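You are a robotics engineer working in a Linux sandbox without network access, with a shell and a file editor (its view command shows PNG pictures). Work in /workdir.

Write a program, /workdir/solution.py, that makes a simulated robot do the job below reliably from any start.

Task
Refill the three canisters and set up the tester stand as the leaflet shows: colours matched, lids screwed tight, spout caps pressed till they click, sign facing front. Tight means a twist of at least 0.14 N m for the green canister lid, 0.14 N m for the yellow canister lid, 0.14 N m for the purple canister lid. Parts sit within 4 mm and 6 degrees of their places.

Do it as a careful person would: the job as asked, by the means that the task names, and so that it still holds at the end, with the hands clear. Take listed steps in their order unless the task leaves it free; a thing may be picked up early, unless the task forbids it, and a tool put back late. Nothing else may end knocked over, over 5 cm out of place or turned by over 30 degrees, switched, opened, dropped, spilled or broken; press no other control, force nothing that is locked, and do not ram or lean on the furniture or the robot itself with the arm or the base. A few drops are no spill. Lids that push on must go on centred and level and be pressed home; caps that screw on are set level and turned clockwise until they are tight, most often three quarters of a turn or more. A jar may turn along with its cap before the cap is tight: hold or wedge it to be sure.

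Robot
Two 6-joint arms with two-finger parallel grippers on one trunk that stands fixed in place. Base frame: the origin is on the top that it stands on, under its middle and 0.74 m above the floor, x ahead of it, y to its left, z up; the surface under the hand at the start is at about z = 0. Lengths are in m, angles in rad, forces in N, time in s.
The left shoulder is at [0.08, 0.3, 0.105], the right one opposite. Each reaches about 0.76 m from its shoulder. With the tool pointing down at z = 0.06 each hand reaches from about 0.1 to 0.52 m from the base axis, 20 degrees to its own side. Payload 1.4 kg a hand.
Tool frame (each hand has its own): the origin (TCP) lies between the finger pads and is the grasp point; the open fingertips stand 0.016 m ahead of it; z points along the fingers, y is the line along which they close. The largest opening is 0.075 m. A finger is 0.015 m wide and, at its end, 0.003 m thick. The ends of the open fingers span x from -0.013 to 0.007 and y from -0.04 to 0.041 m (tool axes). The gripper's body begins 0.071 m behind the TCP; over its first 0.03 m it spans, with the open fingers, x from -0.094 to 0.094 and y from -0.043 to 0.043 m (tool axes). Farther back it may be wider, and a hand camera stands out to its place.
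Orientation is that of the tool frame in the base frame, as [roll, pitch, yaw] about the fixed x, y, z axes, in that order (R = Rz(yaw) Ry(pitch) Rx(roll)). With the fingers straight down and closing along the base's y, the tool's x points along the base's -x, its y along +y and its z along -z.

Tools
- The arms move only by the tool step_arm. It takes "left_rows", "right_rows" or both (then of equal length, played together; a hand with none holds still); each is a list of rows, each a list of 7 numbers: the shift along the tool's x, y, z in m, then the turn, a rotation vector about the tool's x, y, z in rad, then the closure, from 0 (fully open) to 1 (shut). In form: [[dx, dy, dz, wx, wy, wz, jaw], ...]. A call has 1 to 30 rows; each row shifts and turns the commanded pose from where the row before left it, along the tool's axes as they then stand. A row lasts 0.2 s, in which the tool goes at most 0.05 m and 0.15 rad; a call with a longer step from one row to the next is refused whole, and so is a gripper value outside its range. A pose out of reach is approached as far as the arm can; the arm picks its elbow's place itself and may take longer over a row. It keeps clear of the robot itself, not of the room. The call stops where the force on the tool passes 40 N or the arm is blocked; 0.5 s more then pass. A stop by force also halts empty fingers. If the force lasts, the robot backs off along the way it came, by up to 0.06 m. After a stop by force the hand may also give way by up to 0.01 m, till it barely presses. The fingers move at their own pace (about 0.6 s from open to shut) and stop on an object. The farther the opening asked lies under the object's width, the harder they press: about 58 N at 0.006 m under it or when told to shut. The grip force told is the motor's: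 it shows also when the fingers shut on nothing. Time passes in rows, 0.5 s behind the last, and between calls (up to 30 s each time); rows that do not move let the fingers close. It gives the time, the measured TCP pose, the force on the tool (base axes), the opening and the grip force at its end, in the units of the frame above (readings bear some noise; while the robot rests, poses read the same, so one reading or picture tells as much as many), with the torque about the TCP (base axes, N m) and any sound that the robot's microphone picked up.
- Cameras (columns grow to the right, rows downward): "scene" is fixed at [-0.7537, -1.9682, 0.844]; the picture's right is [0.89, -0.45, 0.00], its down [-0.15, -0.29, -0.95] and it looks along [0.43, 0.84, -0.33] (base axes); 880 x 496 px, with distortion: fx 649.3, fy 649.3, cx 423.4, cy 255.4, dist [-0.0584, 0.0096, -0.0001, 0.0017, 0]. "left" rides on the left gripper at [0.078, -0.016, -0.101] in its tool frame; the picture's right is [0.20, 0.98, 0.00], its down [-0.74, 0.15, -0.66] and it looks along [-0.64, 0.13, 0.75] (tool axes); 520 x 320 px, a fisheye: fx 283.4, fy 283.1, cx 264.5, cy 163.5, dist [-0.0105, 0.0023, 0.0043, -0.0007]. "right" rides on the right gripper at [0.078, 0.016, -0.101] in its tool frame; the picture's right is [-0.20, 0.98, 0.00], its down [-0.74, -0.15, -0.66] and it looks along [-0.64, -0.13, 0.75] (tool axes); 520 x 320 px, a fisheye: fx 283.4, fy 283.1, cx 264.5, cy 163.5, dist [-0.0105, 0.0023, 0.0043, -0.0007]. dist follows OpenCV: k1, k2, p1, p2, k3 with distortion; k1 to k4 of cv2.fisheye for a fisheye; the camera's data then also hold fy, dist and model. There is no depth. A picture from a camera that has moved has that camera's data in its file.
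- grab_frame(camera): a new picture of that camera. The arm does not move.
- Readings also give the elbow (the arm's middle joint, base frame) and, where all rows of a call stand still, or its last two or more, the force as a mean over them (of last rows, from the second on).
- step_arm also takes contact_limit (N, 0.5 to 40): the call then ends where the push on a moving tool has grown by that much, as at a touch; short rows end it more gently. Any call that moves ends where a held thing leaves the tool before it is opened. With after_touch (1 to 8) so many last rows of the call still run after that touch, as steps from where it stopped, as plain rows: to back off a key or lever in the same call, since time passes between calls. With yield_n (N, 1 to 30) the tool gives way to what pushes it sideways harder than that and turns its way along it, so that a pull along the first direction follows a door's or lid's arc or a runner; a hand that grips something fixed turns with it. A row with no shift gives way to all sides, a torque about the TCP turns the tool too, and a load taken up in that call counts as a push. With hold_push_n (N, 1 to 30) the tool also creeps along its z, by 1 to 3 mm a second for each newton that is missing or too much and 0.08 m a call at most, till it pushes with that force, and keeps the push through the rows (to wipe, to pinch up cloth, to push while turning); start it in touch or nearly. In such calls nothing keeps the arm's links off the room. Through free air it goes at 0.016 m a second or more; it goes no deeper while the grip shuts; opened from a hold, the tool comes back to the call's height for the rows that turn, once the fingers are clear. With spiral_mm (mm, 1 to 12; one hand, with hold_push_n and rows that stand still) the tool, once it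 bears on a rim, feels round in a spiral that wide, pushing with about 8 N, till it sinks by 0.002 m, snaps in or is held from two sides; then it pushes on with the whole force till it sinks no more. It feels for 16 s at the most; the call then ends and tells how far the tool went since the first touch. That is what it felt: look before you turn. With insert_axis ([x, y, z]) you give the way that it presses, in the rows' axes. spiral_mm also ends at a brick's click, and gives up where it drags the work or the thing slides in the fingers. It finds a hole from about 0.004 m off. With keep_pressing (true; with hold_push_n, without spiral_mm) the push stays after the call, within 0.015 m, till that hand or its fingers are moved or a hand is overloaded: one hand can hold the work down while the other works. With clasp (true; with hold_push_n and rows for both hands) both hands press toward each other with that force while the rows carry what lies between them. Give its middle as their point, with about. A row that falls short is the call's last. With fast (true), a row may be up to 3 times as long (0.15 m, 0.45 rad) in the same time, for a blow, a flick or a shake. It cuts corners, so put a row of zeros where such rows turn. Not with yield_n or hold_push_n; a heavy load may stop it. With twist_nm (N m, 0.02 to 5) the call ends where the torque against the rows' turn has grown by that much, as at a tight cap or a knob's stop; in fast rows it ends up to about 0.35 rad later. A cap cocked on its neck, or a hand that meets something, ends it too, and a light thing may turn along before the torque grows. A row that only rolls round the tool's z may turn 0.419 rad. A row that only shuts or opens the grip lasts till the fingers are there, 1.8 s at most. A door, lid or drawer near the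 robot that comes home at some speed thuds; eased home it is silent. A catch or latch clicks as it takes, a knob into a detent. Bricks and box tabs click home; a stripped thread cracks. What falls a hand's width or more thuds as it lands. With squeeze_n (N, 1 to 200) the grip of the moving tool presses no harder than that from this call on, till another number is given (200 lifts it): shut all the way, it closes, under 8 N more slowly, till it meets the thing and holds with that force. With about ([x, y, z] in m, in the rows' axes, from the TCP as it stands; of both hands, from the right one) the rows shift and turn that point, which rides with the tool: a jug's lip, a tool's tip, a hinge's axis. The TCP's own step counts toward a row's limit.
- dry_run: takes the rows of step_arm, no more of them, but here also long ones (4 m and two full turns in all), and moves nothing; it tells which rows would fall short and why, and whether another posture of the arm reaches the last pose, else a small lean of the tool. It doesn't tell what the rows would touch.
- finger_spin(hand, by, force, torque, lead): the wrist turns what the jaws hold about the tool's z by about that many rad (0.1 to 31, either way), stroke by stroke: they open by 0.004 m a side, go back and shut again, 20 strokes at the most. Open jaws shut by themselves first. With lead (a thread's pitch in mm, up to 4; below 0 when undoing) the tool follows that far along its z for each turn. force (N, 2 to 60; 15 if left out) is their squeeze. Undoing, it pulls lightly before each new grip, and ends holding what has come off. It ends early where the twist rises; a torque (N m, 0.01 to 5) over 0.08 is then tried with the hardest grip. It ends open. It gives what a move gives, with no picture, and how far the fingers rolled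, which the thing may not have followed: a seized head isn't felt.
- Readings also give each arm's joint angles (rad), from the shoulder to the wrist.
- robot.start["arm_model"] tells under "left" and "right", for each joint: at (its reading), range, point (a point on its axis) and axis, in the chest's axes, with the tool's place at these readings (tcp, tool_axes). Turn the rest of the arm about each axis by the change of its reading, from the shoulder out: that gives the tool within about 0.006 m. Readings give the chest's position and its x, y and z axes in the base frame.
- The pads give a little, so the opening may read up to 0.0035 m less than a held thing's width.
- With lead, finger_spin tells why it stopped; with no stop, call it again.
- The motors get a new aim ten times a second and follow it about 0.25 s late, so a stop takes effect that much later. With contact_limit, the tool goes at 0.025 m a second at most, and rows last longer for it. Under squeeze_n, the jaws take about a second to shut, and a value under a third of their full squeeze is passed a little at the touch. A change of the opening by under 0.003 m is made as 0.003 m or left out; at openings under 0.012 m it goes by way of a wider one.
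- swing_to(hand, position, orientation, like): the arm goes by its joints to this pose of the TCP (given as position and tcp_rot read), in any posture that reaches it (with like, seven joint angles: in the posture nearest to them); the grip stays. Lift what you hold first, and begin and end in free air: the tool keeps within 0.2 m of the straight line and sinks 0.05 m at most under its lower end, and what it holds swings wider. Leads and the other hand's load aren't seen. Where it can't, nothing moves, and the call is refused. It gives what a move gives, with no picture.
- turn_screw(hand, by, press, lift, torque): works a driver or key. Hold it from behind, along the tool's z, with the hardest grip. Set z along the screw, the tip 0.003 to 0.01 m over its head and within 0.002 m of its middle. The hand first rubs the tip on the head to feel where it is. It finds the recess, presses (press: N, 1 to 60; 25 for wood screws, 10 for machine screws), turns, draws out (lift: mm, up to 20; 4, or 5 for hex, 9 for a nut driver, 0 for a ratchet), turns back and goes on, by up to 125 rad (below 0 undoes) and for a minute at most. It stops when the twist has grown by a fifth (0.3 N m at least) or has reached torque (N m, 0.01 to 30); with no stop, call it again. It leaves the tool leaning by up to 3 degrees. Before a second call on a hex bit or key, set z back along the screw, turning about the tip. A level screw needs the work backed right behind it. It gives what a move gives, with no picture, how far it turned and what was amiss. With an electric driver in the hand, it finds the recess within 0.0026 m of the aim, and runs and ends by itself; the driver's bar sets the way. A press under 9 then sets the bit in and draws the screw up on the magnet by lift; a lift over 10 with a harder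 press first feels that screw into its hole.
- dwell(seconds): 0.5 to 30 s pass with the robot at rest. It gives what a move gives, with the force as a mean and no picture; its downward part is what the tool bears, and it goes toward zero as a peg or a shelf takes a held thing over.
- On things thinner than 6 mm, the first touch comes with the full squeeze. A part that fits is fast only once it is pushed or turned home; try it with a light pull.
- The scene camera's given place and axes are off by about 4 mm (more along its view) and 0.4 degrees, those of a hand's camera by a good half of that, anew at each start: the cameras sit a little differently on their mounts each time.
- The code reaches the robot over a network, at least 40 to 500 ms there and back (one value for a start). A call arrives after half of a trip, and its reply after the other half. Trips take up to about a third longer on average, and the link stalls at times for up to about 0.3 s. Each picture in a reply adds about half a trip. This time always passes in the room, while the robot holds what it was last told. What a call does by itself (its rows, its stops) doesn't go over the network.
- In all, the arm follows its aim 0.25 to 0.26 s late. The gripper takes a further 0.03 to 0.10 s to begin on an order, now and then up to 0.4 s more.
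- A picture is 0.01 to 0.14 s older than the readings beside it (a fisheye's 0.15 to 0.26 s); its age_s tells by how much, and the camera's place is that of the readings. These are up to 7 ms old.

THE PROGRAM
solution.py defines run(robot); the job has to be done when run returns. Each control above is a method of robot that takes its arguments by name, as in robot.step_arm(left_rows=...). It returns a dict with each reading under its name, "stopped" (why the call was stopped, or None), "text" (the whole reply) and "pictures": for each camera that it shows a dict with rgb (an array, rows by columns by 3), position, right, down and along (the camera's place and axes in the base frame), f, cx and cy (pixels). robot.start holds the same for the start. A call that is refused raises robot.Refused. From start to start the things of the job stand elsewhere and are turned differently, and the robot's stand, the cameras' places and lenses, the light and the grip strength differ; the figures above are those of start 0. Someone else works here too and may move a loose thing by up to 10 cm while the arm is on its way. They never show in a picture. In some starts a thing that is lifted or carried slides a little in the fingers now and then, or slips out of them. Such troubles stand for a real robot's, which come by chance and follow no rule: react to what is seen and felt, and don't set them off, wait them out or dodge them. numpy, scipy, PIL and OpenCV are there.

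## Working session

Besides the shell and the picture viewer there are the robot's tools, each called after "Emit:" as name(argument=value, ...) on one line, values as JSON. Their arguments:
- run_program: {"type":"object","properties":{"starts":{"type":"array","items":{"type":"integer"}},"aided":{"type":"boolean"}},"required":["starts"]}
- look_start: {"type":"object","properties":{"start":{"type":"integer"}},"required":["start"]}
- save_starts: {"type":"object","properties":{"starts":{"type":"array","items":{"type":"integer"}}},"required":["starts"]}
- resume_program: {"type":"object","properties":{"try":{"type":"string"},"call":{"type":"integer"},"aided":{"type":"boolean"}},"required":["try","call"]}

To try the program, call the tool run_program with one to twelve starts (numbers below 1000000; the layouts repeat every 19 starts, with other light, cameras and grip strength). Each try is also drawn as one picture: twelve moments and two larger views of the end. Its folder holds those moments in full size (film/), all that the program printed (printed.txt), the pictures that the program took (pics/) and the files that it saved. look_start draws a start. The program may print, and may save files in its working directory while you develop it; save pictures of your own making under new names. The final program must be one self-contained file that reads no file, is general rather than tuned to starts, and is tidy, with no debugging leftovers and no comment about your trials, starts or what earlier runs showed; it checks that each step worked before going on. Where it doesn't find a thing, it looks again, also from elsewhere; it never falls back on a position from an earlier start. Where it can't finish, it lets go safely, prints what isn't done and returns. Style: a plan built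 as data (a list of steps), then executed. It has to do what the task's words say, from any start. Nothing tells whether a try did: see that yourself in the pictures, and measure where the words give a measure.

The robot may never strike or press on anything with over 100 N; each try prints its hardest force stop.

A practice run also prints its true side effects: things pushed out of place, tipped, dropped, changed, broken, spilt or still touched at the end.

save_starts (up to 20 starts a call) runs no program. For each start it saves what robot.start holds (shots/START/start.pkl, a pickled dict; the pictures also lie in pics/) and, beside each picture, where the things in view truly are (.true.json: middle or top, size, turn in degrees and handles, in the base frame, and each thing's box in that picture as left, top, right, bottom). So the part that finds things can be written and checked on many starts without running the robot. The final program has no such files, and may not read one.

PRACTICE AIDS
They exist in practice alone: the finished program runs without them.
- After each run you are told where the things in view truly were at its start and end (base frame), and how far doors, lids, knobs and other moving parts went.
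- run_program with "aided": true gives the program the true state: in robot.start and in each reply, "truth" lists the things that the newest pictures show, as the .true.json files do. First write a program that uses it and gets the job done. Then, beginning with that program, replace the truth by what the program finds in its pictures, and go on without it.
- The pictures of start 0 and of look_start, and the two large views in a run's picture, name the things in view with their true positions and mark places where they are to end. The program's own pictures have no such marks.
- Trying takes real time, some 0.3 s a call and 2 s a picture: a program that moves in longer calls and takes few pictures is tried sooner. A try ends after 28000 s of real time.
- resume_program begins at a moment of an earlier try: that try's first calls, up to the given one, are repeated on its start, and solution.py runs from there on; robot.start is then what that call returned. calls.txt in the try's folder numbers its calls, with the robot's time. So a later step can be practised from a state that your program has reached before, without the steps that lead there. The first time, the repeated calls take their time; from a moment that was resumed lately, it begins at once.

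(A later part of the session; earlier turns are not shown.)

```bash
cd /workdir && cat dev/build.sh && wc -l dev/src/* dev/sol.py && cat dev/src/1_head.py dev/src/2_arm.py
```

```text
#!/bin/bash
cd /workdir/dev; cat src/[0-9]*.py > sol.py
   297 dev/src/1_head.py
   230 dev/src/2_arm.py
   424 dev/src/3_vision.py
   247 dev/src/4_plan.py
   376 dev/src/5_job.py
  1574 dev/sol.py
  3148 total
"""Refill the three wipes canisters and set up the tester stand as its leaflet shows.

The hand cameras find every part by fitting its outline to the edges in their pictures.
One Kalman filter holds the parts' poses together with the errors of both arms' readings,
so each picture also calibrates the arm that took it. The job is a list of steps, and each
step is checked by sight or feel before the next begins. Units are m, rad, N and s.
"""
import itertools
from collections import namedtuple

import cv2
import numpy as np
from scipy.ndimage import binary_closing, minimum_filter1d
from scipy.spatial.distance import cdist
from scipy.spatial.transform import Rotation

COLOURS = ("green", "yellow", "purple")
UP = np.array([0.0, 0.0, 1.0])
HEADINGS = np.radians(np.arange(-180, 180, 15))


class Trouble(Exception):
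    """An action did not work out; the step may be tried again."""


class NoRoute(Trouble):
    """The arm cannot get there without touching something."""


# ---------------------------------------------------------------- poses

def turn(vector):
    return cv2.Rodrigues(np.asarray(vector, float))[0]


def turn_vector(matrix):
    return Rotation.from_matrix(matrix).as_rotvec()


def pose(position=(0, 0, 0), axes=np.eye(3)):
    result = np.eye(4)
    result[:3, :3], result[:3, 3] = axes, position
    return result


def inverse(frame):
    return pose(-frame[:3, :3].T @ frame[:3, 3], frame[:3, :3].T)


def twist_pose(twist):
    return pose(twist[:3], turn(twist[3:]))


def adjoint(frame):
    """Takes a small shift and turn in the frame's own axes to the outer axes."""
    axes = frame[:3, :3]
    return np.block([[axes, np.cross(frame[:3, 3], axes.T).T], [np.zeros((3, 3)), axes]])


def apply(frame, points):
    return np.asarray(points) @ frame[:3, :3].T + frame[:3, 3]


def shifted(frame, shift):
    return pose(frame[:3, 3] + shift, frame[:3, :3])


def turned(frame, vector, pivot):
    axes = turn(vector)
    return pose(pivot - axes @ pivot, axes) @ frame


def blend(first, second, share):
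    swing = turn_vector(second[:3, :3] @ first[:3, :3].T)
    return pose(first[:3, 3] + share * (second[:3, 3] - first[:3, 3]), turn(share * swing) @ first[:3, :3])


def nearest_axes(columns):
    left, _, right = np.linalg.svd(np.array(columns, float).T)
    return left @ right


def tool_axes(heading, lean):
    """Fingers down, leaning towards the heading and closing across it."""
    return turn(UP * heading) @ turn([0, -lean, 0]) @ np.diag([-1.0, 1.0, -1.0])


def lean_of(frame):
    """The angle between a frame's z and the vertical."""
    return float(np.arccos(np.clip(frame[2, 2], -1, 1)))


def length(vector):
    return float(np.linalg.norm(vector))


# ---------------------------------------------------------------- the parts' shapes
# Each has its origin under its middle, with z up. An edge's shade names what lies on its
# inner side: a colour, "own" for the part's colour, "light", "dark" or "any".

Tube = namedtuple("Tube", "y inner outer bottom top")
Box = namedtuple("Box", "low high")
Circle = namedtuple("Circle", "y radius z outward upward shade")
Flank = namedtuple("Flank", "radius bottom top shade")
Line = namedtuple("Line", "start end inward facing shade")
Shape = namedtuple("Shape", "solids edges width height colour_z")

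RING_Y = {"green": 0.095, "yellow": 0.0, "purple": -0.095}
PLATE_Z, RING_Z, SLOT_X, RAIL_Z, BLOCK_SLOT_Z = 0.006, 0.03, -0.066, 0.0153, 0.005
SIGN_END = 0.075


def rectangle(x0, x1, y, z, sense, shade, facing=0):
    """Four level edges. With facing, each counts only from its outer (1) or inner (-1) side."""
    sides = [((x0, -y), (x0, y), (1, 0)), ((x1, -y), (x1, y), (-1, 0)),
             ((x0, y), (x1, y), (0, -1)), ((x0, -y), (x1, -y), (0, 1))]
    return [Line((*a, z), (*b, z), (sense * u, sense * v, 0), (-facing * u, -facing * v, 0) if facing else UP, shade)
            for a, b, (u, v) in sides]


def stand_shape():
    solids = [Box((-0.078, -0.145, 0), (0.039, 0.145, PLATE_Z)),
              Box((SLOT_X - 0.006, -0.08, 0), (SLOT_X + 0.006, 0.08, RAIL_Z))]
    edges = (rectangle(-0.0775, 0.0391, 0.1444, PLATE_Z, 1, "dark", -1) + rectangle(-0.0775, 0.0391, 0.1444, 0, 1, "dark", 1)
             + rectangle(SLOT_X - 0.006, SLOT_X + 0.006, 0.0796, RAIL_Z, 1, "light")
             + rectangle(SLOT_X - 0.0019, SLOT_X + 0.0019, 0.0755, RAIL_Z, -1, "light"))
    for colour, y in RING_Y.items():
        solids.append(Tube(y, 0.0282, 0.032, 0, RING_Z - 0.0005))
        edges += [Circle(y, 0.032, RING_Z, -1, 0, colour), Circle(y, 0.0276, RING_Z - 0.002, 1, 0, colour),
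                  Circle(y, 0.032, PLATE_Z, 0, 1, colour), Circle(y, 0.0277, PLATE_Z, 0, 1, colour)]
    return Shape(solids, edges, 0.29, RING_Z, 0.02)


def sign_shape():
    """A thin red board along y, with its printed face towards -x."""
    x, y, z = 0.0015, SIGN_END, 0.045
    edges = []
    for end in (-y, y):
        edges += [Line((-x, 0, z), (-x, end, z), (1, 0, 0), UP, "own"), Line((x, 0, z), (x, end, z), (-1, 0, 0), (-1, 0, 0), "own"),
                  Line((-x, end, z), (x, end, z), (0, -np.sign(end), 0), (-1, 0, 0), "own")]
    for side, shade in ((1, "own"), (-1, "any")):
        for end in (-y, y):
            edges += [Line((side * x, 0, 0), (side * x, end, 0), (-side, 0, 1), (side, 0, 0), shade),
                      Line((side * x, end, 0), (side * x, end, z), (0, -np.sign(end), 0), (side, 0, 0), shade)]
    return Shape([Box((-x, -y, 0), (x, y, z))], edges, 2 * x, z, 0.035)


def fingers_shape():
    """The edges of the open fingers that their own camera sees, in the tool frame."""
    edges = []
    for side in (-1, 1):
        edges.append(Line((-0.0088, side * 0.0375, 0.012), (-0.0389, side * 0.0375, -0.03), (1, 0, 0), (1, 0, 0), "dark"))
        edges += [Line((0.0076, side * y0, z0), (0.0076, side * y1, z1), (0, -side, 0), (1, 0, 0), "dark")
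                  for y0, z0, y1, z1 in ((0.0396, 0.012, 0.0426, -0.005), (0.0434, -0.012, 0.0549, -0.04))]
    return Shape([], edges, 0, 0, 0.1)


SHAPES = {
    "fingers": fingers_shape(),
    "stand": stand_shape(),
    "sign": sign_shape(),
    "block": Shape([Box((-0.016, -0.05, 0), (0.016, 0.05, 0.015))], [], 0.032, 0.015, 0),
    "canister": Shape([Tube(0, 0.0238, 0.0262, 0, 0.099)],
                      [Circle(0, 0.0264, 0.0003, 0, 1, "light"), Circle(0, 0.0266, 0.0106, 0, 1, "own"),
                       Circle(0, 0.0267, 0.0814, 0, -1, "own"), Flank(0.0268, 0.015, 0.077, "own"),
                       Circle(0, 0.0268, 0.0999, -1, 0, "light"), Circle(0, 0.0232, 0.0989, 1, 0, "light")], 0.053, 0.1, 0.046),
    "roll": Shape([Tube(0, 0, 0.0212, 0, 0.0816), Tube(0, 0, 0.005, 0, 0.101)],
                  [Circle(0, 0.0219, 0.0157, 0, 1, "own"), Circle(0, 0.0219, 0.0543, 0, -1, "own"), Flank(0.022, 0.019, 0.051, "own"),
                   Flank(0.022, 0.057, 0.079, "any"), Circle(0, 0.0211, 0.0815, -1, 0, "light")], 0.044, 0.101, 0.035),
    "lid": Shape([Tube(0, 0.009, 0.0306, 0, 0.0167), Tube(0, 0.009, 0.012, 0, 0.023)],
                 [Circle(0, 0.0307, 0, 0, 1, "own"), Circle(0, 0.0307, 0.0168, -1, 0, "own"),
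                  Circle(0, 0.0088, 0.023, 1, 0, "own")], 0.0612, 0.023, 0.012),
    "cap": Shape([Tube(0, 0, 0.0163, 0, 0.013)],
                 [Circle(0, 0.0163, 0.0003, 0, 1, "own"), Circle(0, 0.0164, 0.013, -1, 0, "own")], 0.0326, 0.014, 0.009),
}


def sample_edge(edge, eye):
    """Points on an edge as seen from the eye, with its direction and the way to its inner side."""
    if isinstance(edge, Circle):
        angles = np.linspace(0, 2 * np.pi, 48 if edge.radius > 0.01 else 20, endpoint=False)
        out = np.c_[np.cos(angles), np.sin(angles), 0 * angles]
        return out * edge.radius + [0, edge.y, edge.z], np.cross(UP, out), out * edge.outward + UP * edge.upward
    if isinstance(edge, Flank):
        spread = np.arccos(min(1, edge.radius / max(length(eye[:2]), 1e-6)))
        angles = np.arctan2(eye[1], eye[0]) + np.repeat([-spread, spread], 12)
        out = np.c_[np.cos(angles), np.sin(angles), 0 * angles]
        return out * edge.radius + np.outer(np.tile(np.linspace(edge.bottom, edge.top, 12), 2), UP), out * 0 + UP, -out
    run = np.subtract(edge.end, edge.start)
    count = int(np.clip(length(run) / 0.003, 2, 24))
    points = edge.start + np.outer((np.arange(count) + 0.5) / count, run)
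    if np.dot(eye - edge.start, edge.facing) < 0:
        points = points[:0]
    return points, points * 0 + run / length(run), points * 0 + edge.inward


def hides(solid, eye, points, grow):
    """Which points the solid, grown by so much, hides from the eye."""
    ray = points - eye
    ray[np.abs(ray) < 1e-9] = 1e-9
    if isinstance(solid, Box):
        ends = np.array([(np.array(solid.low) - grow - eye) / ray, (np.array(solid.high) + grow - eye) / ray])
        return np.maximum(ends.min(0).max(1), 0) < np.minimum(ends.max(0).min(1), 1)
    ends = np.clip((np.array([[solid.bottom - grow], [solid.top + grow]]) - eye[2]) / ray[:, 2], 0, 1)
    first, last = ends.min(0), ends.max(0)
    start, ray = eye[:2] - [0, solid.y], ray[:, :2]
    closest = np.clip(-(ray @ start) / (ray ** 2).sum(1), first, last)
    radii = np.linalg.norm(start + np.array([first, closest, last])[..., None] * ray, axis=2)
    return (last > first) & (radii[1] < solid.outer + grow) & (radii.max(0) > solid.inner - grow)


def distance_to(solid, points):
    if isinstance(solid, Box):
        outside = np.maximum(solid.low - points, points - solid.high)
    else:
        outside = np.stack([np.hypot(points[..., 0], points[..., 1] - solid.y) - solid.outer,
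                            np.maximum(solid.bottom - points[..., 2], points[..., 2] - solid.top)], -1)
    return np.linalg.norm(np.maximum(outside, 0), axis=-1) + np.minimum(outside.max(-1), 0)


def surface_points(solid):
    if isinstance(solid, Box):
        return np.array(list(itertools.product(*map(np.linspace, solid.low, solid.high, (2, 9, 3)))))
    angles = np.linspace(0, 2 * np.pi, 10, endpoint=False)
    return np.array([[radius * np.cos(a), solid.y + radius * np.sin(a), z] for z in np.linspace(solid.bottom, solid.top, 4)
                     for radius, a in [(0, 0), *itertools.product([solid.outer], angles)]])


class Seat(namedtuple("Seat", "support place entry mouth released")):
    """Where a part is to rest on its support, and at what heights over that it comes in, meets the mouth and is released."""

    def pose(self, above=0.0):
        return self.support.pose @ self.place @ pose(UP * above) if self.support else shifted(self.place, UP * above)

    def release(self):
        return self.pose(self.released)

    def height(self, part):
        return (part.pose - self.pose())[2, 3]

    def has_taken(self, part):
        """Whether the part is so far into the mouth that it may be released."""
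        x, y, z = (part.pose - self.release())[:3, 3]
        return np.hypot(x, y) < 0.006 and z < max(0.003, 0.35 * (self.mouth - self.released))


class Part:
    """A thing on the bench. While an arm holds it, its place is told in that tool's frame."""

    def __init__(self, kind, colour=None):
        self.kind, self.colour, self.shape = kind, colour, SHAPES[kind]
        self.name = f"{colour} {kind}" if colour in COLOURS else kind
        self.place = None
        self.lost_at = np.array([0.3, 0, 0])
        self.seat = None
        self.taken_from = None
        self.missed = False
        self.holder = None
        self.support = None
        self.states = None

    @property
    def pose(self):
        return self.holder.tool @ self.place if self.holder else self.place

    @property
    def lost(self):
        return self.missed and self.place is None

    @property
    def handled(self):
        return self.taken_from is not None

    @property
    def hidden(self):
        """A roll in its canister and a cap on its lid show no outline of their own."""
        return bool(self.support) and self.kind in ("roll", "cap")

    @property
    def position(self):
        return self.pose[:3, 3]

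    @property
    def fallen(self):
        return lean_of(self.pose) > 0.8

    @property
    def frame(self):
        """The pose, but without its turn if that makes no difference to a grip."""
        return self.pose if self.kind == "sign" or self.fallen else pose(self.position)

    def lying(self, spot, heading):
        """The pose of a canister or roll on its side at this spot of the bench."""
        axes = turn(UP * heading) @ turn([0, np.pi / 2, 0])
        return pose(spot + UP * self.shape.width / 2, axes) @ pose(-UP * self.shape.colour_z)


# ---------------------------------------------------------------- the arms

JOINTS = [0, 1, 3, 4, 5, 6]
SQUARE = np.array([0, 0, 1, 1, 1, 0]) * np.pi / 2
STIFFNESS = np.array([80, 80, 80, 10, 10, 10])
LEAST_BEND = 0.56
OPEN_GAP = 0.075
# A finger's sections, in the tool frame: z, its two ends in x, and its thickness.
FINGER = [(0.016, -0.007, 0.0075, 0.003), (0.0, -0.018, 0.0075, 0.005), (-0.015, -0.029, 0.008, 0.008),
          (-0.03, -0.041, 0.008, 0.014), (-0.045, -0.062, 0.008, 0.023), (-0.06, -0.095, 0.008, 0.029)]
PAD = np.array([-0.001, 0.0, 0.008])
# An arm's errors: joint offsets, play in the joints, and the poses of its base and its tool.
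OFFSETS, PLAY, BASE, TOOL = (slice(6 * i, 6 * i + 6) for i in range(4))
PLAY_SPREAD = 0.0022
ERROR_SPREAD = np.repeat([0.025, PLAY_SPREAD, 0.007, 0.015, 0.005, 0.01], [6, 6, 3, 3, 3, 3])


def finger_points(gap, side, count=2):
    return np.array([[x, side * (gap / 2 + y), z] for z, back, front, thickness in FINGER
                     for x in np.linspace(back, front, count) for y in (0, thickness)])


class Arm:
    """One arm: its kinematics, its calibration and the calls that move it."""

    def __init__(self, link, side):
        self.link, self.side = link, side
        start = link.reading
        model, chest = start["arm_model"][side], np.array(start["chest position"])
        self.limits = np.array(model["range"])[JOINTS]
        self.limits[2, 0] = LEAST_BEND
        self.zero = np.array(model["at"])[JOINTS]
        self.pivots = np.array(model["point"])[JOINTS] + chest
        self.axes = np.array([axis / length(axis) for axis in np.array(model["axis"])[JOINTS]])
        self.tip = pose(model["tcp"] + chest, nearest_axes(model["tool_axes"]))
        self.tip, self.pivots, self.axes = self.chain(SQUARE)
        self.zero = SQUARE
        tool = pose(self.read("position"), Rotation.from_euler("xyz", self.read("tcp_rot")).as_matrix())
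        camera = start["pictures"][side]
        self.mount = inverse(tool) @ pose(camera["position"], nearest_axes([camera[k] for k in ("right", "down", "along")]))
        self.mount_checked = False
        self.errors = np.zeros(len(ERROR_SPREAD))
        self.states = None
        self.seen_at = self.joints
        self.aim = self.told
        self.jaw = 0.0
        self.load = None

    def read(self, name):
        return self.link.reading[f"{self.side}_{name}"]

    @property
    def joints(self):
        return np.array(self.read("joint angles"))[JOINTS]

    @property
    def gap(self):
        return self.read("finger_gap")

    @property
    def told(self):
        """The tool's pose by the bare readings."""
        return self.chain(self.joints)[0]

    @property
    def tool(self):
        return self.true_tool(self.joints)

    @property
    def camera(self):
        return self.tool @ self.mount

    def chain(self, joints):
        """The uncalibrated tool pose, and a point on each joint's axis with its direction."""
        frame, pivots, axes = np.eye(4), [], []
        for pivot, axis, angle in zip(self.pivots, self.axes, joints - self.zero):
            pivots.append(apply(frame, pivot))
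            axes.append(frame[:3, :3] @ axis)
            frame = frame @ turned(np.eye(4), axis * angle, pivot)
        return frame @ self.tip, np.array(pivots), np.array(axes)

    def base_error(self):
        return pose(self.pivots[0]) @ twist_pose(self.errors[BASE]) @ pose(-self.pivots[0])

    def true_tool(self, joints):
        frame = self.chain(joints + self.errors[OFFSETS] + self.errors[PLAY])[0]
        return self.base_error() @ frame @ twist_pose(self.errors[TOOL])

    def error_twists(self):
        """How each error moves the hand, as twists in the base frame."""
        _, pivots, axes = self.chain(self.joints + self.errors[OFFSETS])
        joints = adjoint(self.base_error()) @ np.vstack([np.cross(pivots, axes).T, axes.T])
        return np.hstack([joints, joints, adjoint(pose(self.pivots[0])), adjoint(self.tool)])

    def solve(self, tool, margin=0.02):
        """The joint readings that put the tool truly at this pose, or None."""
        frame = inverse(self.base_error()) @ tool @ inverse(twist_pose(self.errors[TOOL])) @ inverse(self.tip)
        base, shoulder, elbow, wrist = self.pivots[:4]
        hub = np.array([*self.pivots[5, :2], self.pivots[4, 2]])
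        centre = apply(frame, hub) - base
        heading = np.arctan2(centre[1], centre[0])
        rest = turn(-UP * heading) @ frame[:3, :3]
        pitch = np.arctan2(rest[0, 2], rest[2, 2])
        reach = turn(-UP * heading) @ centre + base - turn([0, pitch, 0]) @ (hub - wrist) - shoulder
        upper, fore = length(elbow - shoulder), length(wrist - elbow)
        cosine = (reach @ reach - upper ** 2 - fore ** 2) / (2 * upper * fore)
        if abs(cosine) > 0.98:
            return None
        bend = np.arccos(cosine)
        lift = np.arctan2(reach[0], reach[2]) - np.arctan2(fore * np.sin(bend), upper + fore * cosine)
        bend -= np.arctan2((wrist - elbow)[0], (wrist - elbow)[2])
        joints = SQUARE - self.errors[OFFSETS] - self.errors[PLAY] + [
            heading * self.axes[0, 2], lift, bend, pitch - lift - bend,
            np.arcsin(np.clip(-rest[1, 2], -1, 1)) * self.axes[4, 0], np.arctan2(rest[1, 0], rest[1, 1]) * self.axes[5, 2]]
        inside = (joints > self.limits[:, 0] + margin) & (joints < self.limits[:, 1] - margin)
        return joints if inside.all() and abs(joints[4] - SQUARE[4]) < 1.3 else None

    def hand_balls(self, gap):
        """Balls (x, y, z, radius) that cover the fingers, gripper and camera, in the tool frame."""
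        points = np.vstack([finger_points(gap, side, 6) for side in (-1, 1)]
                           + [list(itertools.product(np.linspace(-0.098, 0.01, 6), np.linspace(-0.045, 0.045, 5), [-0.063, -0.09]))])
        lens = self.mount[:3, 3]
        balls = [[*(lens + [0.009, 0, -0.011]), 0.021], [0.04, lens[1] / 2, -0.12, 0.012], [0.01, 0, -0.123, 0.012]]
        balls += [[-0.044, 0, z, 0.032] for z in (-0.11, -0.145, -0.18)]
        return np.vstack([np.c_[points, np.zeros(len(points))], balls])

    def link_balls(self, joints):
        """Balls along the base and upper arm, and along the forearm and wrist."""
        _, pivots, axes = self.chain(joints + self.errors[OFFSETS])
        near = [[*self.pivots[0, :2], 0.04, 0.055]] + [[*p, 0.042] for p in np.linspace(pivots[1], pivots[2], 8)]
        far = [[*p, 0.04] for p in np.linspace(pivots[2], pivots[3], 7)]
        far.append([*(pivots[4] + 0.02 * axes[4] * self.axes[4, 0]), 0.042])
        return np.array(near), np.array(far)

    def body_balls(self):
        hand = self.hand_balls(self.gap)
        return np.vstack([np.c_[apply(self.tool, hand[:, :3]), hand[:, 3]], *self.link_balls(self.joints)])

    def strain(self, joints):
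        """A cost for a posture that is twisted or close to a joint's end."""
        slack = np.minimum(joints - self.limits[:, 0], self.limits[:, 1] - joints)
        twisted = 0.08 * joints[5] ** 2 + 0.8 * (joints[4] - SQUARE[4]) ** 2 + 10 * max(0, abs(joints[0]) - 1.5)
        return twisted + (np.clip(1 - slack / 0.25, 0, None) ** 2).sum()

    def play(self, aims, **options):
        """Send the aim through these uncalibrated poses. Only a contact that was asked for may stop it."""
        rows, start = [], self.aim
        for aim in aims:
            step = inverse(self.aim) @ aim
            count = int(max(length(step[:3, 3]) / 0.048, length(turn_vector(step[:3, :3])) / 0.145)) + 1
            for stop in [blend(self.aim, aim, (i + 1) / count) for i in range(count)]:
                step = inverse(self.aim) @ stop
                rows.append([*map(float, step[:3, 3]), *map(float, turn_vector(step[:3, :3])), float(self.jaw)])
                self.aim = stop
        for first in range(0, len(rows), 30):
            reply = self.link.call("step_arm", **{f"{self.side}_rows": rows[first:first + 30]}, **options)
            stopped = reply["stopped"] or "out of reach" in reply["text"] and "stopped at the end of its reach"
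            if stopped and "as was asked" in stopped:
                line, way = ((frame - start)[:3, 3] for frame in (self.aim, self.told))
                self.aim = blend(start, self.aim, np.clip(way @ line / (line @ line), 0, 1))
                return
            if stopped:
                self.aim = self.told
                raise Trouble(f"the {self.side} arm was {stopped}")

    def travel(self, path):
        """Follow joint waypoints through free air. There the tool comes to rest near its aim, which keeps that from drifting."""
        self.play([self.chain(joints)[0] for joints in path])
        self.aim = blend(self.aim, self.told, 0.25)

    def aim_for(self, tool, force=0.0):
        """Where to aim so that the soft joints keep the tool at a true pose while its pads press down so hard."""
        joints = self.solve(tool, -0.2)
        if joints is None:
            raise Trouble(f"the {self.side} arm cannot reach there")
        _, pivots, axes = self.chain(joints + self.errors[OFFSETS])
        return self.chain(joints - force * np.cross(axes, apply(tool, PAD) - pivots)[:, 2] / STIFFNESS)[0]

    def move(self, tools, **options):
        """Go through these true poses, keeping the aim's present lead over the tool."""
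        lead = inverse(self.told) @ self.aim
        self.play([self.aim_for(tool) @ lead for tool in tools], **options)

    def press(self, tools, force):
        """Go through these true poses with no lead but what presses down so hard."""
        self.play([self.aim_for(tool, force) for tool in tools])

    def steer(self, tool, within, slack=0.0):
        """Close in on a pose by the joints' readings. The tool may stay too low by the slack."""
        for _ in range(2):
            goal = shifted(tool, UP * np.clip((self.tool - tool)[2, 3], -slack, 0))
            miss = inverse(self.tool) @ goal
            if length(miss[:3, 3]) > within or length(turn_vector(miss[:3, :3])) > 12 * within:
                self.move([goal])

    def rise(self, height):
        """Go straight up. At the end of its reach the hand also leans outwards, or rises less."""
        tool = self.tool
        across = np.cross(tool[:3, 3] - self.pivots[0], UP)
        for share, lean in itertools.product((1, 0.7, 0.4), (0, 0.1, 0.2, 0.3)):
            goal = shifted(turned(tool, lean * across / length(across), tool[:3, 3]), UP * share * height)
            if self.solve(goal, 0.03) is not None:
                return self.move([goal])

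    def set_gap(self, gap, **options):
        self.jaw = float(np.clip(1 - gap / OPEN_GAP, 0, 1))
        self.play([self.aim], **options)

    def grips(self, part):
        width = part.shape.width
        return -min(0.005, 0.7 * width) < self.gap - width < 0.004 and self.read("grip_force") > 2


class Link:
    """The calls to the robot, with the newest readings and whether something was heard to snap in."""

    def __init__(self, robot):
        self.robot, self.reading = robot, dict(robot.start)
        self.snapped = False

    def call(self, name, **arguments):
        try:
            reply = getattr(self.robot, name)(**arguments)
        except self.robot.Refused as refusal:
            raise Trouble(f"{name} was refused: {refusal}") from None
        self.reading.update(reply)
        self.snapped |= any(sound in reply["text"] for sound in ("snap", "click"))
        return reply
```

```bash
cd /workdir && cat dev/src/5_job.py
```

```text
# ---------------------------------------------------------------- the skills

# Postures to look from, but for the first joint: to the robot's middle, straight ahead, outwards and round the arm's foot.
INWARD, AHEAD = [-0.3, 1.45, 1.4, 1.2, 1.9], [-0.1, 1.55, 1.45, 1.57, 0]
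OUTWARD, NEAR = [-0.3, 1.45, 1.4, 1.95, -1.9], [-0.6, 1.7, 1.45, 1.95, 1.3]
SURVEY = [np.r_[heading, rest] for rest, headings in ((INWARD, (0.55, 0, -0.8)), (NEAR, (-1.0, 0.2)), (AHEAD, (0.6, 0, -0.6)),
                                                      (OUTWARD, (-0.4, 0.8))) for heading in headings]
SEARCH = [np.r_[heading, rest] for rest in (AHEAD, INWARD, OUTWARD, NEAR) for heading in np.arange(-1.2, 1.3, 0.4)]
CLEAR_SIGHT = np.array([0, -0.3, 0.95])
TRIES = 4
HARDEST_GRIP = 58
STROKE_PRESSES = (10, 35, 35, 35, 35, 35, 35)
TIGHT_TWIST, SCREWED_DOWN = 0.22, 0.004
CAP_PRESSES = (4, 14, 22, 28, 33)
# The way of the sign's leading corner: across the slot, along it, over its floor, and how far the sign is tipped and rolled.
OVER_RAIL = (0.0025, -0.006, 0.014, 0.2, 0.1)
DRAG = [(0.0025, -0.006, 0.006, 0.2, 0.1), (-0.016, -0.05, 0.004, 0.2, 0.1), (0, -0.035, 0.003, 0.2, 0)]
RUN_HOME = [DRAG[-1], (0, 0.018, 0.002, 0.2, 0), (0, 0.012, 0, 0.09, 0)]
LOWER = [RUN_HOME[-1], (0, 0.002, 0, 0, 0)]
LIGHT, FIRM = 2.5, 7
SKEW, UPRIGHT = 0.06, 0.045


class Job:
    def __init__(self, robot):
        self.link = Link(robot)
        self.arms = [Arm(self.link, side) for side in ("left", "right")]
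        self.world = World(self.arms)
        self.planner = Planner(self.world)
        self.upset = False

    def photograph(self, arm):
        return Picture(self.link.call("grab_frame", camera=arm.side)["pictures"][arm.side], arm, self.arms)

    def look(self, arm):
        return self.world.observe(arm, self.photograph(arm))

    def park(self, arm):
        goal = TUCKED + [-0.1, 0, 0, 0, 0, 0]
        if length(arm.joints - goal) > 0.2:
            arm.travel(self.planner.route(arm, goal))

    def go(self, arm, joints):
        """Bring an arm to a posture, with the other one parked if it is anywhere near."""
        other = next(each for each in self.arms if each is not arm)
        if abs(other.tool[1, 3] - arm.true_tool(joints)[1, 3]) < 0.4:
            self.park(other)
        arm.travel(self.planner.route(arm, joints))

    def gets_to(self, arm, joints):
        """Go to a posture if there is a route to it. Returns whether there was."""
        try:
            self.go(arm, joints)
        except NoRoute:
            return False
        return True

    def view_from(self, arm, joints):
        """Look from a posture. Returns whether there was room for that."""
        roomy = self.planner.clearances(arm, [joints], arm.gap, ignore=self.arms).min() > 0.015
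        if not (roomy and self.gets_to(arm, joints)):
            return False
        self.look(arm)
        return True

    def survey(self):
        for arm in self.arms:
            arm.travel(joint_path([arm.joints, arm.joints - [0, 0.25, 0, 0, 0, 0]])[1:])
        for arm in self.arms:
            views = SURVEY
            for _ in range(2):
                views = [view for view in views if not self.view_from(arm, view)]
            self.park(arm)
        for part in self.world.parts:
            self.find(part)

    def find(self, part):
        """Unless it is known where the part is, look from view after view, first towards where it was lost."""
        def remoteness(view):
            sight = apply(inverse(view[0].true_tool(view[1]) @ view[0].mount), part.lost_at * [1, 1, 0])
            return length(sight / length(sight) - CLEAR_SIGHT) + length(sight)

        views = list(itertools.product(self.arms, SEARCH))
        while part.place is None:
            if not views:
                raise Trouble(f"the {part.name} is nowhere to be seen")
            views.sort(key=remoteness)
            self.view_from(*views.pop(0))

    def approach(self, part, reach):
        """Bring the open fingers round the part, looking on the way down."""
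        arm, planned = reach.arm, part.position
        relative = inverse(part.frame) @ reach.tool
        arm.jaw = 1 - reach.gap / OPEN_GAP
        self.go(arm, reach.posture)
        for above in (reach.hover, 0):
            if part not in self.look(arm) and above:
                self.world.forget(part)
            if part.place is None or length(part.position - planned) > 0.02:
                raise Trouble(f"the {part.name} is not where it was")
            tool = part.frame @ relative
            if above:
                arm.move([shifted(tool, UP * above * 0.6), shifted(tool, UP * 0.003)])
            arm.steer(tool, 0.0025)
            if (arm.tool - tool)[2, 3] > 0.01:
                raise Trouble(f"the fingers do not get down beside the {part.name}")

    def grip(self, arm, part, squeeze):
        arm.set_gap(0, squeeze_n=squeeze)
        if not arm.grips(part):
            raise Trouble(f"the fingers missed the {part.name}")

    def take(self, part, reach):
        arm, grip = reach.arm, GRIPS[part.kind]
        self.planner.tried.append(reach.tool)
        self.approach(part, reach)
        self.grip(arm, part, grip.squeeze)
        part.taken_from, held = part.frame, inverse(arm.tool) @ part.pose
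        middle = apply(held, UP * grip.height)
        square = np.cross(held[:3, 2], held[:3, 2] * [1, 0, 1])
        self.world.put(part, shifted(turned(held, square, middle), -middle * [0, 1, 0]), IN_HAND, holder=arm)
        arm.load, self.link.snapped = part, False
        arm.rise(reach.hover)
        self.check_load(arm)

    def check_load(self, arm):
        """See that the part is still in the fingers, and where."""
        if not arm.grips(arm.load):
            raise Trouble(f"the {arm.load.name} has slipped")
        picture = self.photograph(arm)
        if arm.load not in self.world.observe(arm, picture):
            self.world.refit_load(arm, picture)

    def insert(self, arm, part, seat, yaw):
        """Line the held part up over the seat's mouth by sight and lower it till it touches."""
        def tool(height):
            return seat.pose(height) @ yaw @ inverse(part.place)

        for _ in range(TRIES):
            for above in (0.007, 0.004):
                self.check_load(arm)
                arm.steer(tool(seat.mouth + above), 0.001, above - 0.0015)
            arm.move([tool(seat.released - 0.003)], contact_limit=10)
            self.look(arm)
            if not seat.has_taken(part):
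                arm.press([tool(seat.released)], FIRM)
                self.look(arm)
            if seat.has_taken(part):
                return
            arm.press([tool(seat.entry)], 0)
            self.world.doubt(part, IN_HAND)
        raise Trouble(f"the {part.name} does not go into its place")

    def square_up(self, arm, sign, seat):
        """Press the sign askew on the rail's top, which tells how it sits in the fingers."""
        def tool(above):
            return seat.pose(seat.mouth + above) @ pose(axes=turn(UP * SKEW)) @ inverse(sign.place)

        arm.press([tool(0.02)], 0)
        self.check_load(arm)
        arm.steer(tool(0.012), 0.0015)
        arm.move([tool(-0.005)])
        for force in (FIRM, LIGHT):
            arm.press([tool(0)], force)
        rest = inverse(seat.pose()) @ sign.pose
        rest = turned(rest, turn_vector(rest[:3, :3]) * [-1, 0, 0], apply(rest, UP * GRIPS["sign"].height))
        rest[2, 3] = seat.mouth
        sign.place = inverse(arm.tool) @ seat.pose() @ rest
        arm.press([tool(0.01)], 0)

    def slot_in(self, arm, sign, seat):
        """Drag one corner of the sign till it drops into the slot, run it to the slot's end and lower the other."""
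        end = np.sign(arm.tool[1, 0])
        corner = np.array([0, end * SIGN_END, 0])

        def tool(across, along, height, tip, roll):
            tipped = turned(np.eye(4), [-end * tip, -roll, 0], corner)
            return seat.pose() @ pose([across, end * along, height]) @ tipped @ inverse(sign.place)

        def follow(way, force):
            arm.press([tool(*row) for leg in zip(way, way[1:]) for row in np.linspace(*leg, 5)], force)

        def is_in(point):
            x, _, z = apply(inverse(seat.pose()) @ sign.pose, point)
            return abs(x) < 0.0045 and z < 0.007

        for _ in range(TRIES):
            self.square_up(arm, sign, seat)
            arm.press([shifted(tool(*OVER_RAIL), UP * 0.012)], 0)
            for above in (0.005, 0):
                self.look(arm)
                arm.steer(shifted(tool(*OVER_RAIL), UP * above), 0.0012)
            arm.move([shifted(tool(*DRAG[0]), -UP * 0.003)])
            follow(DRAG, LIGHT)
            if is_in(corner):
                follow(RUN_HOME, LIGHT)
                follow(LOWER, FIRM)
                arm.press([tool(0, 0, 0, 0, 0)], LIGHT)
                self.look(arm)
                if is_in(corner) and is_in(-corner) and seat.height(sign) < 0.005:
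                    return
            arm.press([shifted(arm.tool, UP * 0.02)], 0)
        raise Trouble("the sign does not go into its slot")

    def let_go(self, arm, part, seat):
        """Open the fingers, rise, and see that the part has stayed."""
        if part.kind == "sign" and seat.support:
            self.world.put(part, seat.pose(), IN_SLOT, support=seat.support)
        else:
            self.world.put(part, seat.pose() if seat.released else part.pose, SET_DOWN, support=seat.support)
        arm.load = None
        arm.set_gap(GRIPS[part.kind].leaving)
        arm.rise(hover_over(part))
        if part not in self.look(arm) and not part.hidden:
            self.world.forget(part)
        elif not seat.has_taken(part):
            part.support = None

    def put_down(self, part, seats):
        """Leave the held part at the first of these seats that its arm reaches, or else on the bench."""
        arm = part.holder
        for seat in seats + self.planner.free_spots(part) + [bench_seat(part.taken_from)]:
            reach = self.planner.to_leave(arm, part, part.place, seat, strict=False)
            if reach.tool is not None and self.gets_to(arm, reach.posture):
                if part.kind == "sign" and seat.support:
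                    self.slot_in(arm, part, seat)
                else:
                    self.insert(arm, part, seat, inverse(seat.release()) @ reach.tool @ part.place)
                return self.let_go(arm, part, seat)
        raise Trouble(f"there is nowhere to put the {part.name}")

    def place(self, part):
        """Bring a part to its seat, by way of the bench if one grip will not do."""
        self.find(self.world.stand)
        for _ in range(2 * TRIES):
            self.find(part)
            if part.support:
                return
            seat = part.seat
            if not part.holder:
                reach, seat = self.planner.first_leg(part)
                self.take(part, reach)
            self.put_down(part, [seat])
        raise Trouble(f"the {part.name} does not get to its place")

    def screw(self, lid):
        """Turn the lid stroke by stroke. Pressing on it keeps the canister from turning along."""
        self.place(lid)
        arm, tools, entry = self.planner.stroke(lid)
        relative = [pose(-lid.position) @ tool for tool in tools]

        def around(indices):
            return [pose(lid.position) @ relative[i] for i in indices]

        self.approach(lid, Reach(0, arm, tools[entry], hover_over(lid), OPEN_GAP))
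        at, last = entry, len(tools) - 1
        for force in STROKE_PRESSES:
            arm.press(around(range(at, -1, -1)), 0)
            self.look(arm)
            arm.steer(*around([0]), 0.002)
            self.grip(arm, lid, HARDEST_GRIP)
            arm.press(around([0]), force)
            twists = []
            for at in range(2 - last % 2, last + 1, 2):
                arm.press(around([at - 1, at]), force)
                twists.append(arm.read("wrist_torque")[2])
            arm.press(around([last]), 0)
            arm.set_gap(OPEN_GAP)
            self.world.doubt(lid, SET_DOWN)
            self.look(arm)
            if np.mean(twists[-4:]) > TIGHT_TWIST:
                arm.press(around(range(last, entry - 1, -1)), 0)
                arm.rise(hover_over(lid))
                if lid not in self.look(arm) or lid.seat.height(lid) > -SCREWED_DOWN:
                    raise Trouble(f"the {lid.name} is hard to turn but not down")
                return
        raise Trouble(f"the {lid.name} does not get tight")

    def press(self, cap):
        """Unless the cap has snapped in already, press on it with the shut fingertips till it does."""
        self.place(cap)
        lid = cap.support
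        if self.link.snapped:
            return
        cap.place = cap.seat.release()
        reach = self.planner.to_touch(cap, lambda lean: presses_on(cap, lean), 0.02, 0)
        arm, relative = reach.arm, pose(-lid.position) @ reach.tool
        arm.jaw = 1.0
        self.go(arm, reach.posture)
        for above in (0.008, 0.005):
            self.look(arm)
            arm.steer(pose(lid.position + UP * above) @ relative, 0.0015)
        tool = pose(lid.position) @ relative
        for force in CAP_PRESSES:
            if not self.link.snapped:
                arm.press([tool], force)
        arm.press([tool, shifted(tool, UP * reach.hover)], 0)
        if not self.link.snapped:
            if not self.world.is_capped(arm, self.photograph(arm), lid):
                self.world.forget(cap)
            raise Trouble(f"the {cap.name} does not click")

    def straighten(self, sign):
        """The slot leaves the sign some play: pinch it upright if it has tipped."""
        seat, grip = sign.seat, GRIPS["sign"]
        for _ in range(TRIES):
            self.place(sign)
            if lean_of(inverse(seat.pose()) @ sign.pose) < UPRIGHT:
                return
            reach = self.planner.to_touch(sign, lambda lean: grips_on(sign, seat.pose(), lean), hover_over(sign), grip.leaving)
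            self.approach(sign, reach)
            self.grip(reach.arm, sign, grip.squeeze)
            self.let_go(reach.arm, sign, seat)
        raise Trouble("the sign does not stay upright")

    def recover(self):
        """After a mishap, give up what is no longer held and raise the hands."""
        self.link.call("dwell", seconds=0.5)
        for arm in self.arms:
            if arm.load and not arm.grips(arm.load):
                self.world.forget(arm.load)
                arm.load = None
            if not arm.load and arm.jaw == 1:
                arm.set_gap(OPEN_GAP)
            if arm.tool[2, 3] < 0.17 or arm.joints[2] < LEAST_BEND:
                arm.play([arm.told])
                arm.rise(0.06)
        self.upset = False

    def free_hands(self):
        """Set down whatever is still held."""
        for arm in self.arms:
            if arm.load:
                self.put_down(arm.load, [])

    def stand_back(self):
        for arm in self.arms:
            self.park(arm)

    def attempt(self, action, *arguments):
        """Carry out an action, trying again after each mishap. Returns whether it worked."""
        for _ in range(TRIES):
            try:
                if self.upset:
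                    self.recover()
                action(self, *arguments)
                return True
            except Trouble as trouble:
                self.upset = True
                print(f"Mishap: {trouble}")
        return False

    def execute(self, plan):
        """Work through the steps. Once one fails, the later ones of its colour are left out."""
        given_up = set()
        for action, kind, colour in plan:
            part = self.world.part(kind, colour)
            if colour in given_up or not self.attempt(action, part):
                print(f"Not done: {action.__name__} the {part.name}")
                given_up.add(colour)
                self.attempt(Job.free_hands)
        self.attempt(Job.stand_back)


# ---------------------------------------------------------------- the job, in the leaflet's order

PLAN = ([(Job.place, kind, colour) for kind in ("canister", "roll") for colour in COLOURS]
        + [(action, "lid", colour) for colour in COLOURS for action in (Job.place, Job.screw)]
        + [(action, "cap", colour) for colour in COLOURS for action in (Job.place, Job.press)]
        + [(action, "sign", "red") for action in (Job.place, Job.straighten)])


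def run(robot):
    job = Job(robot)
    job.attempt(Job.survey)
    job.execute(PLAN)
```

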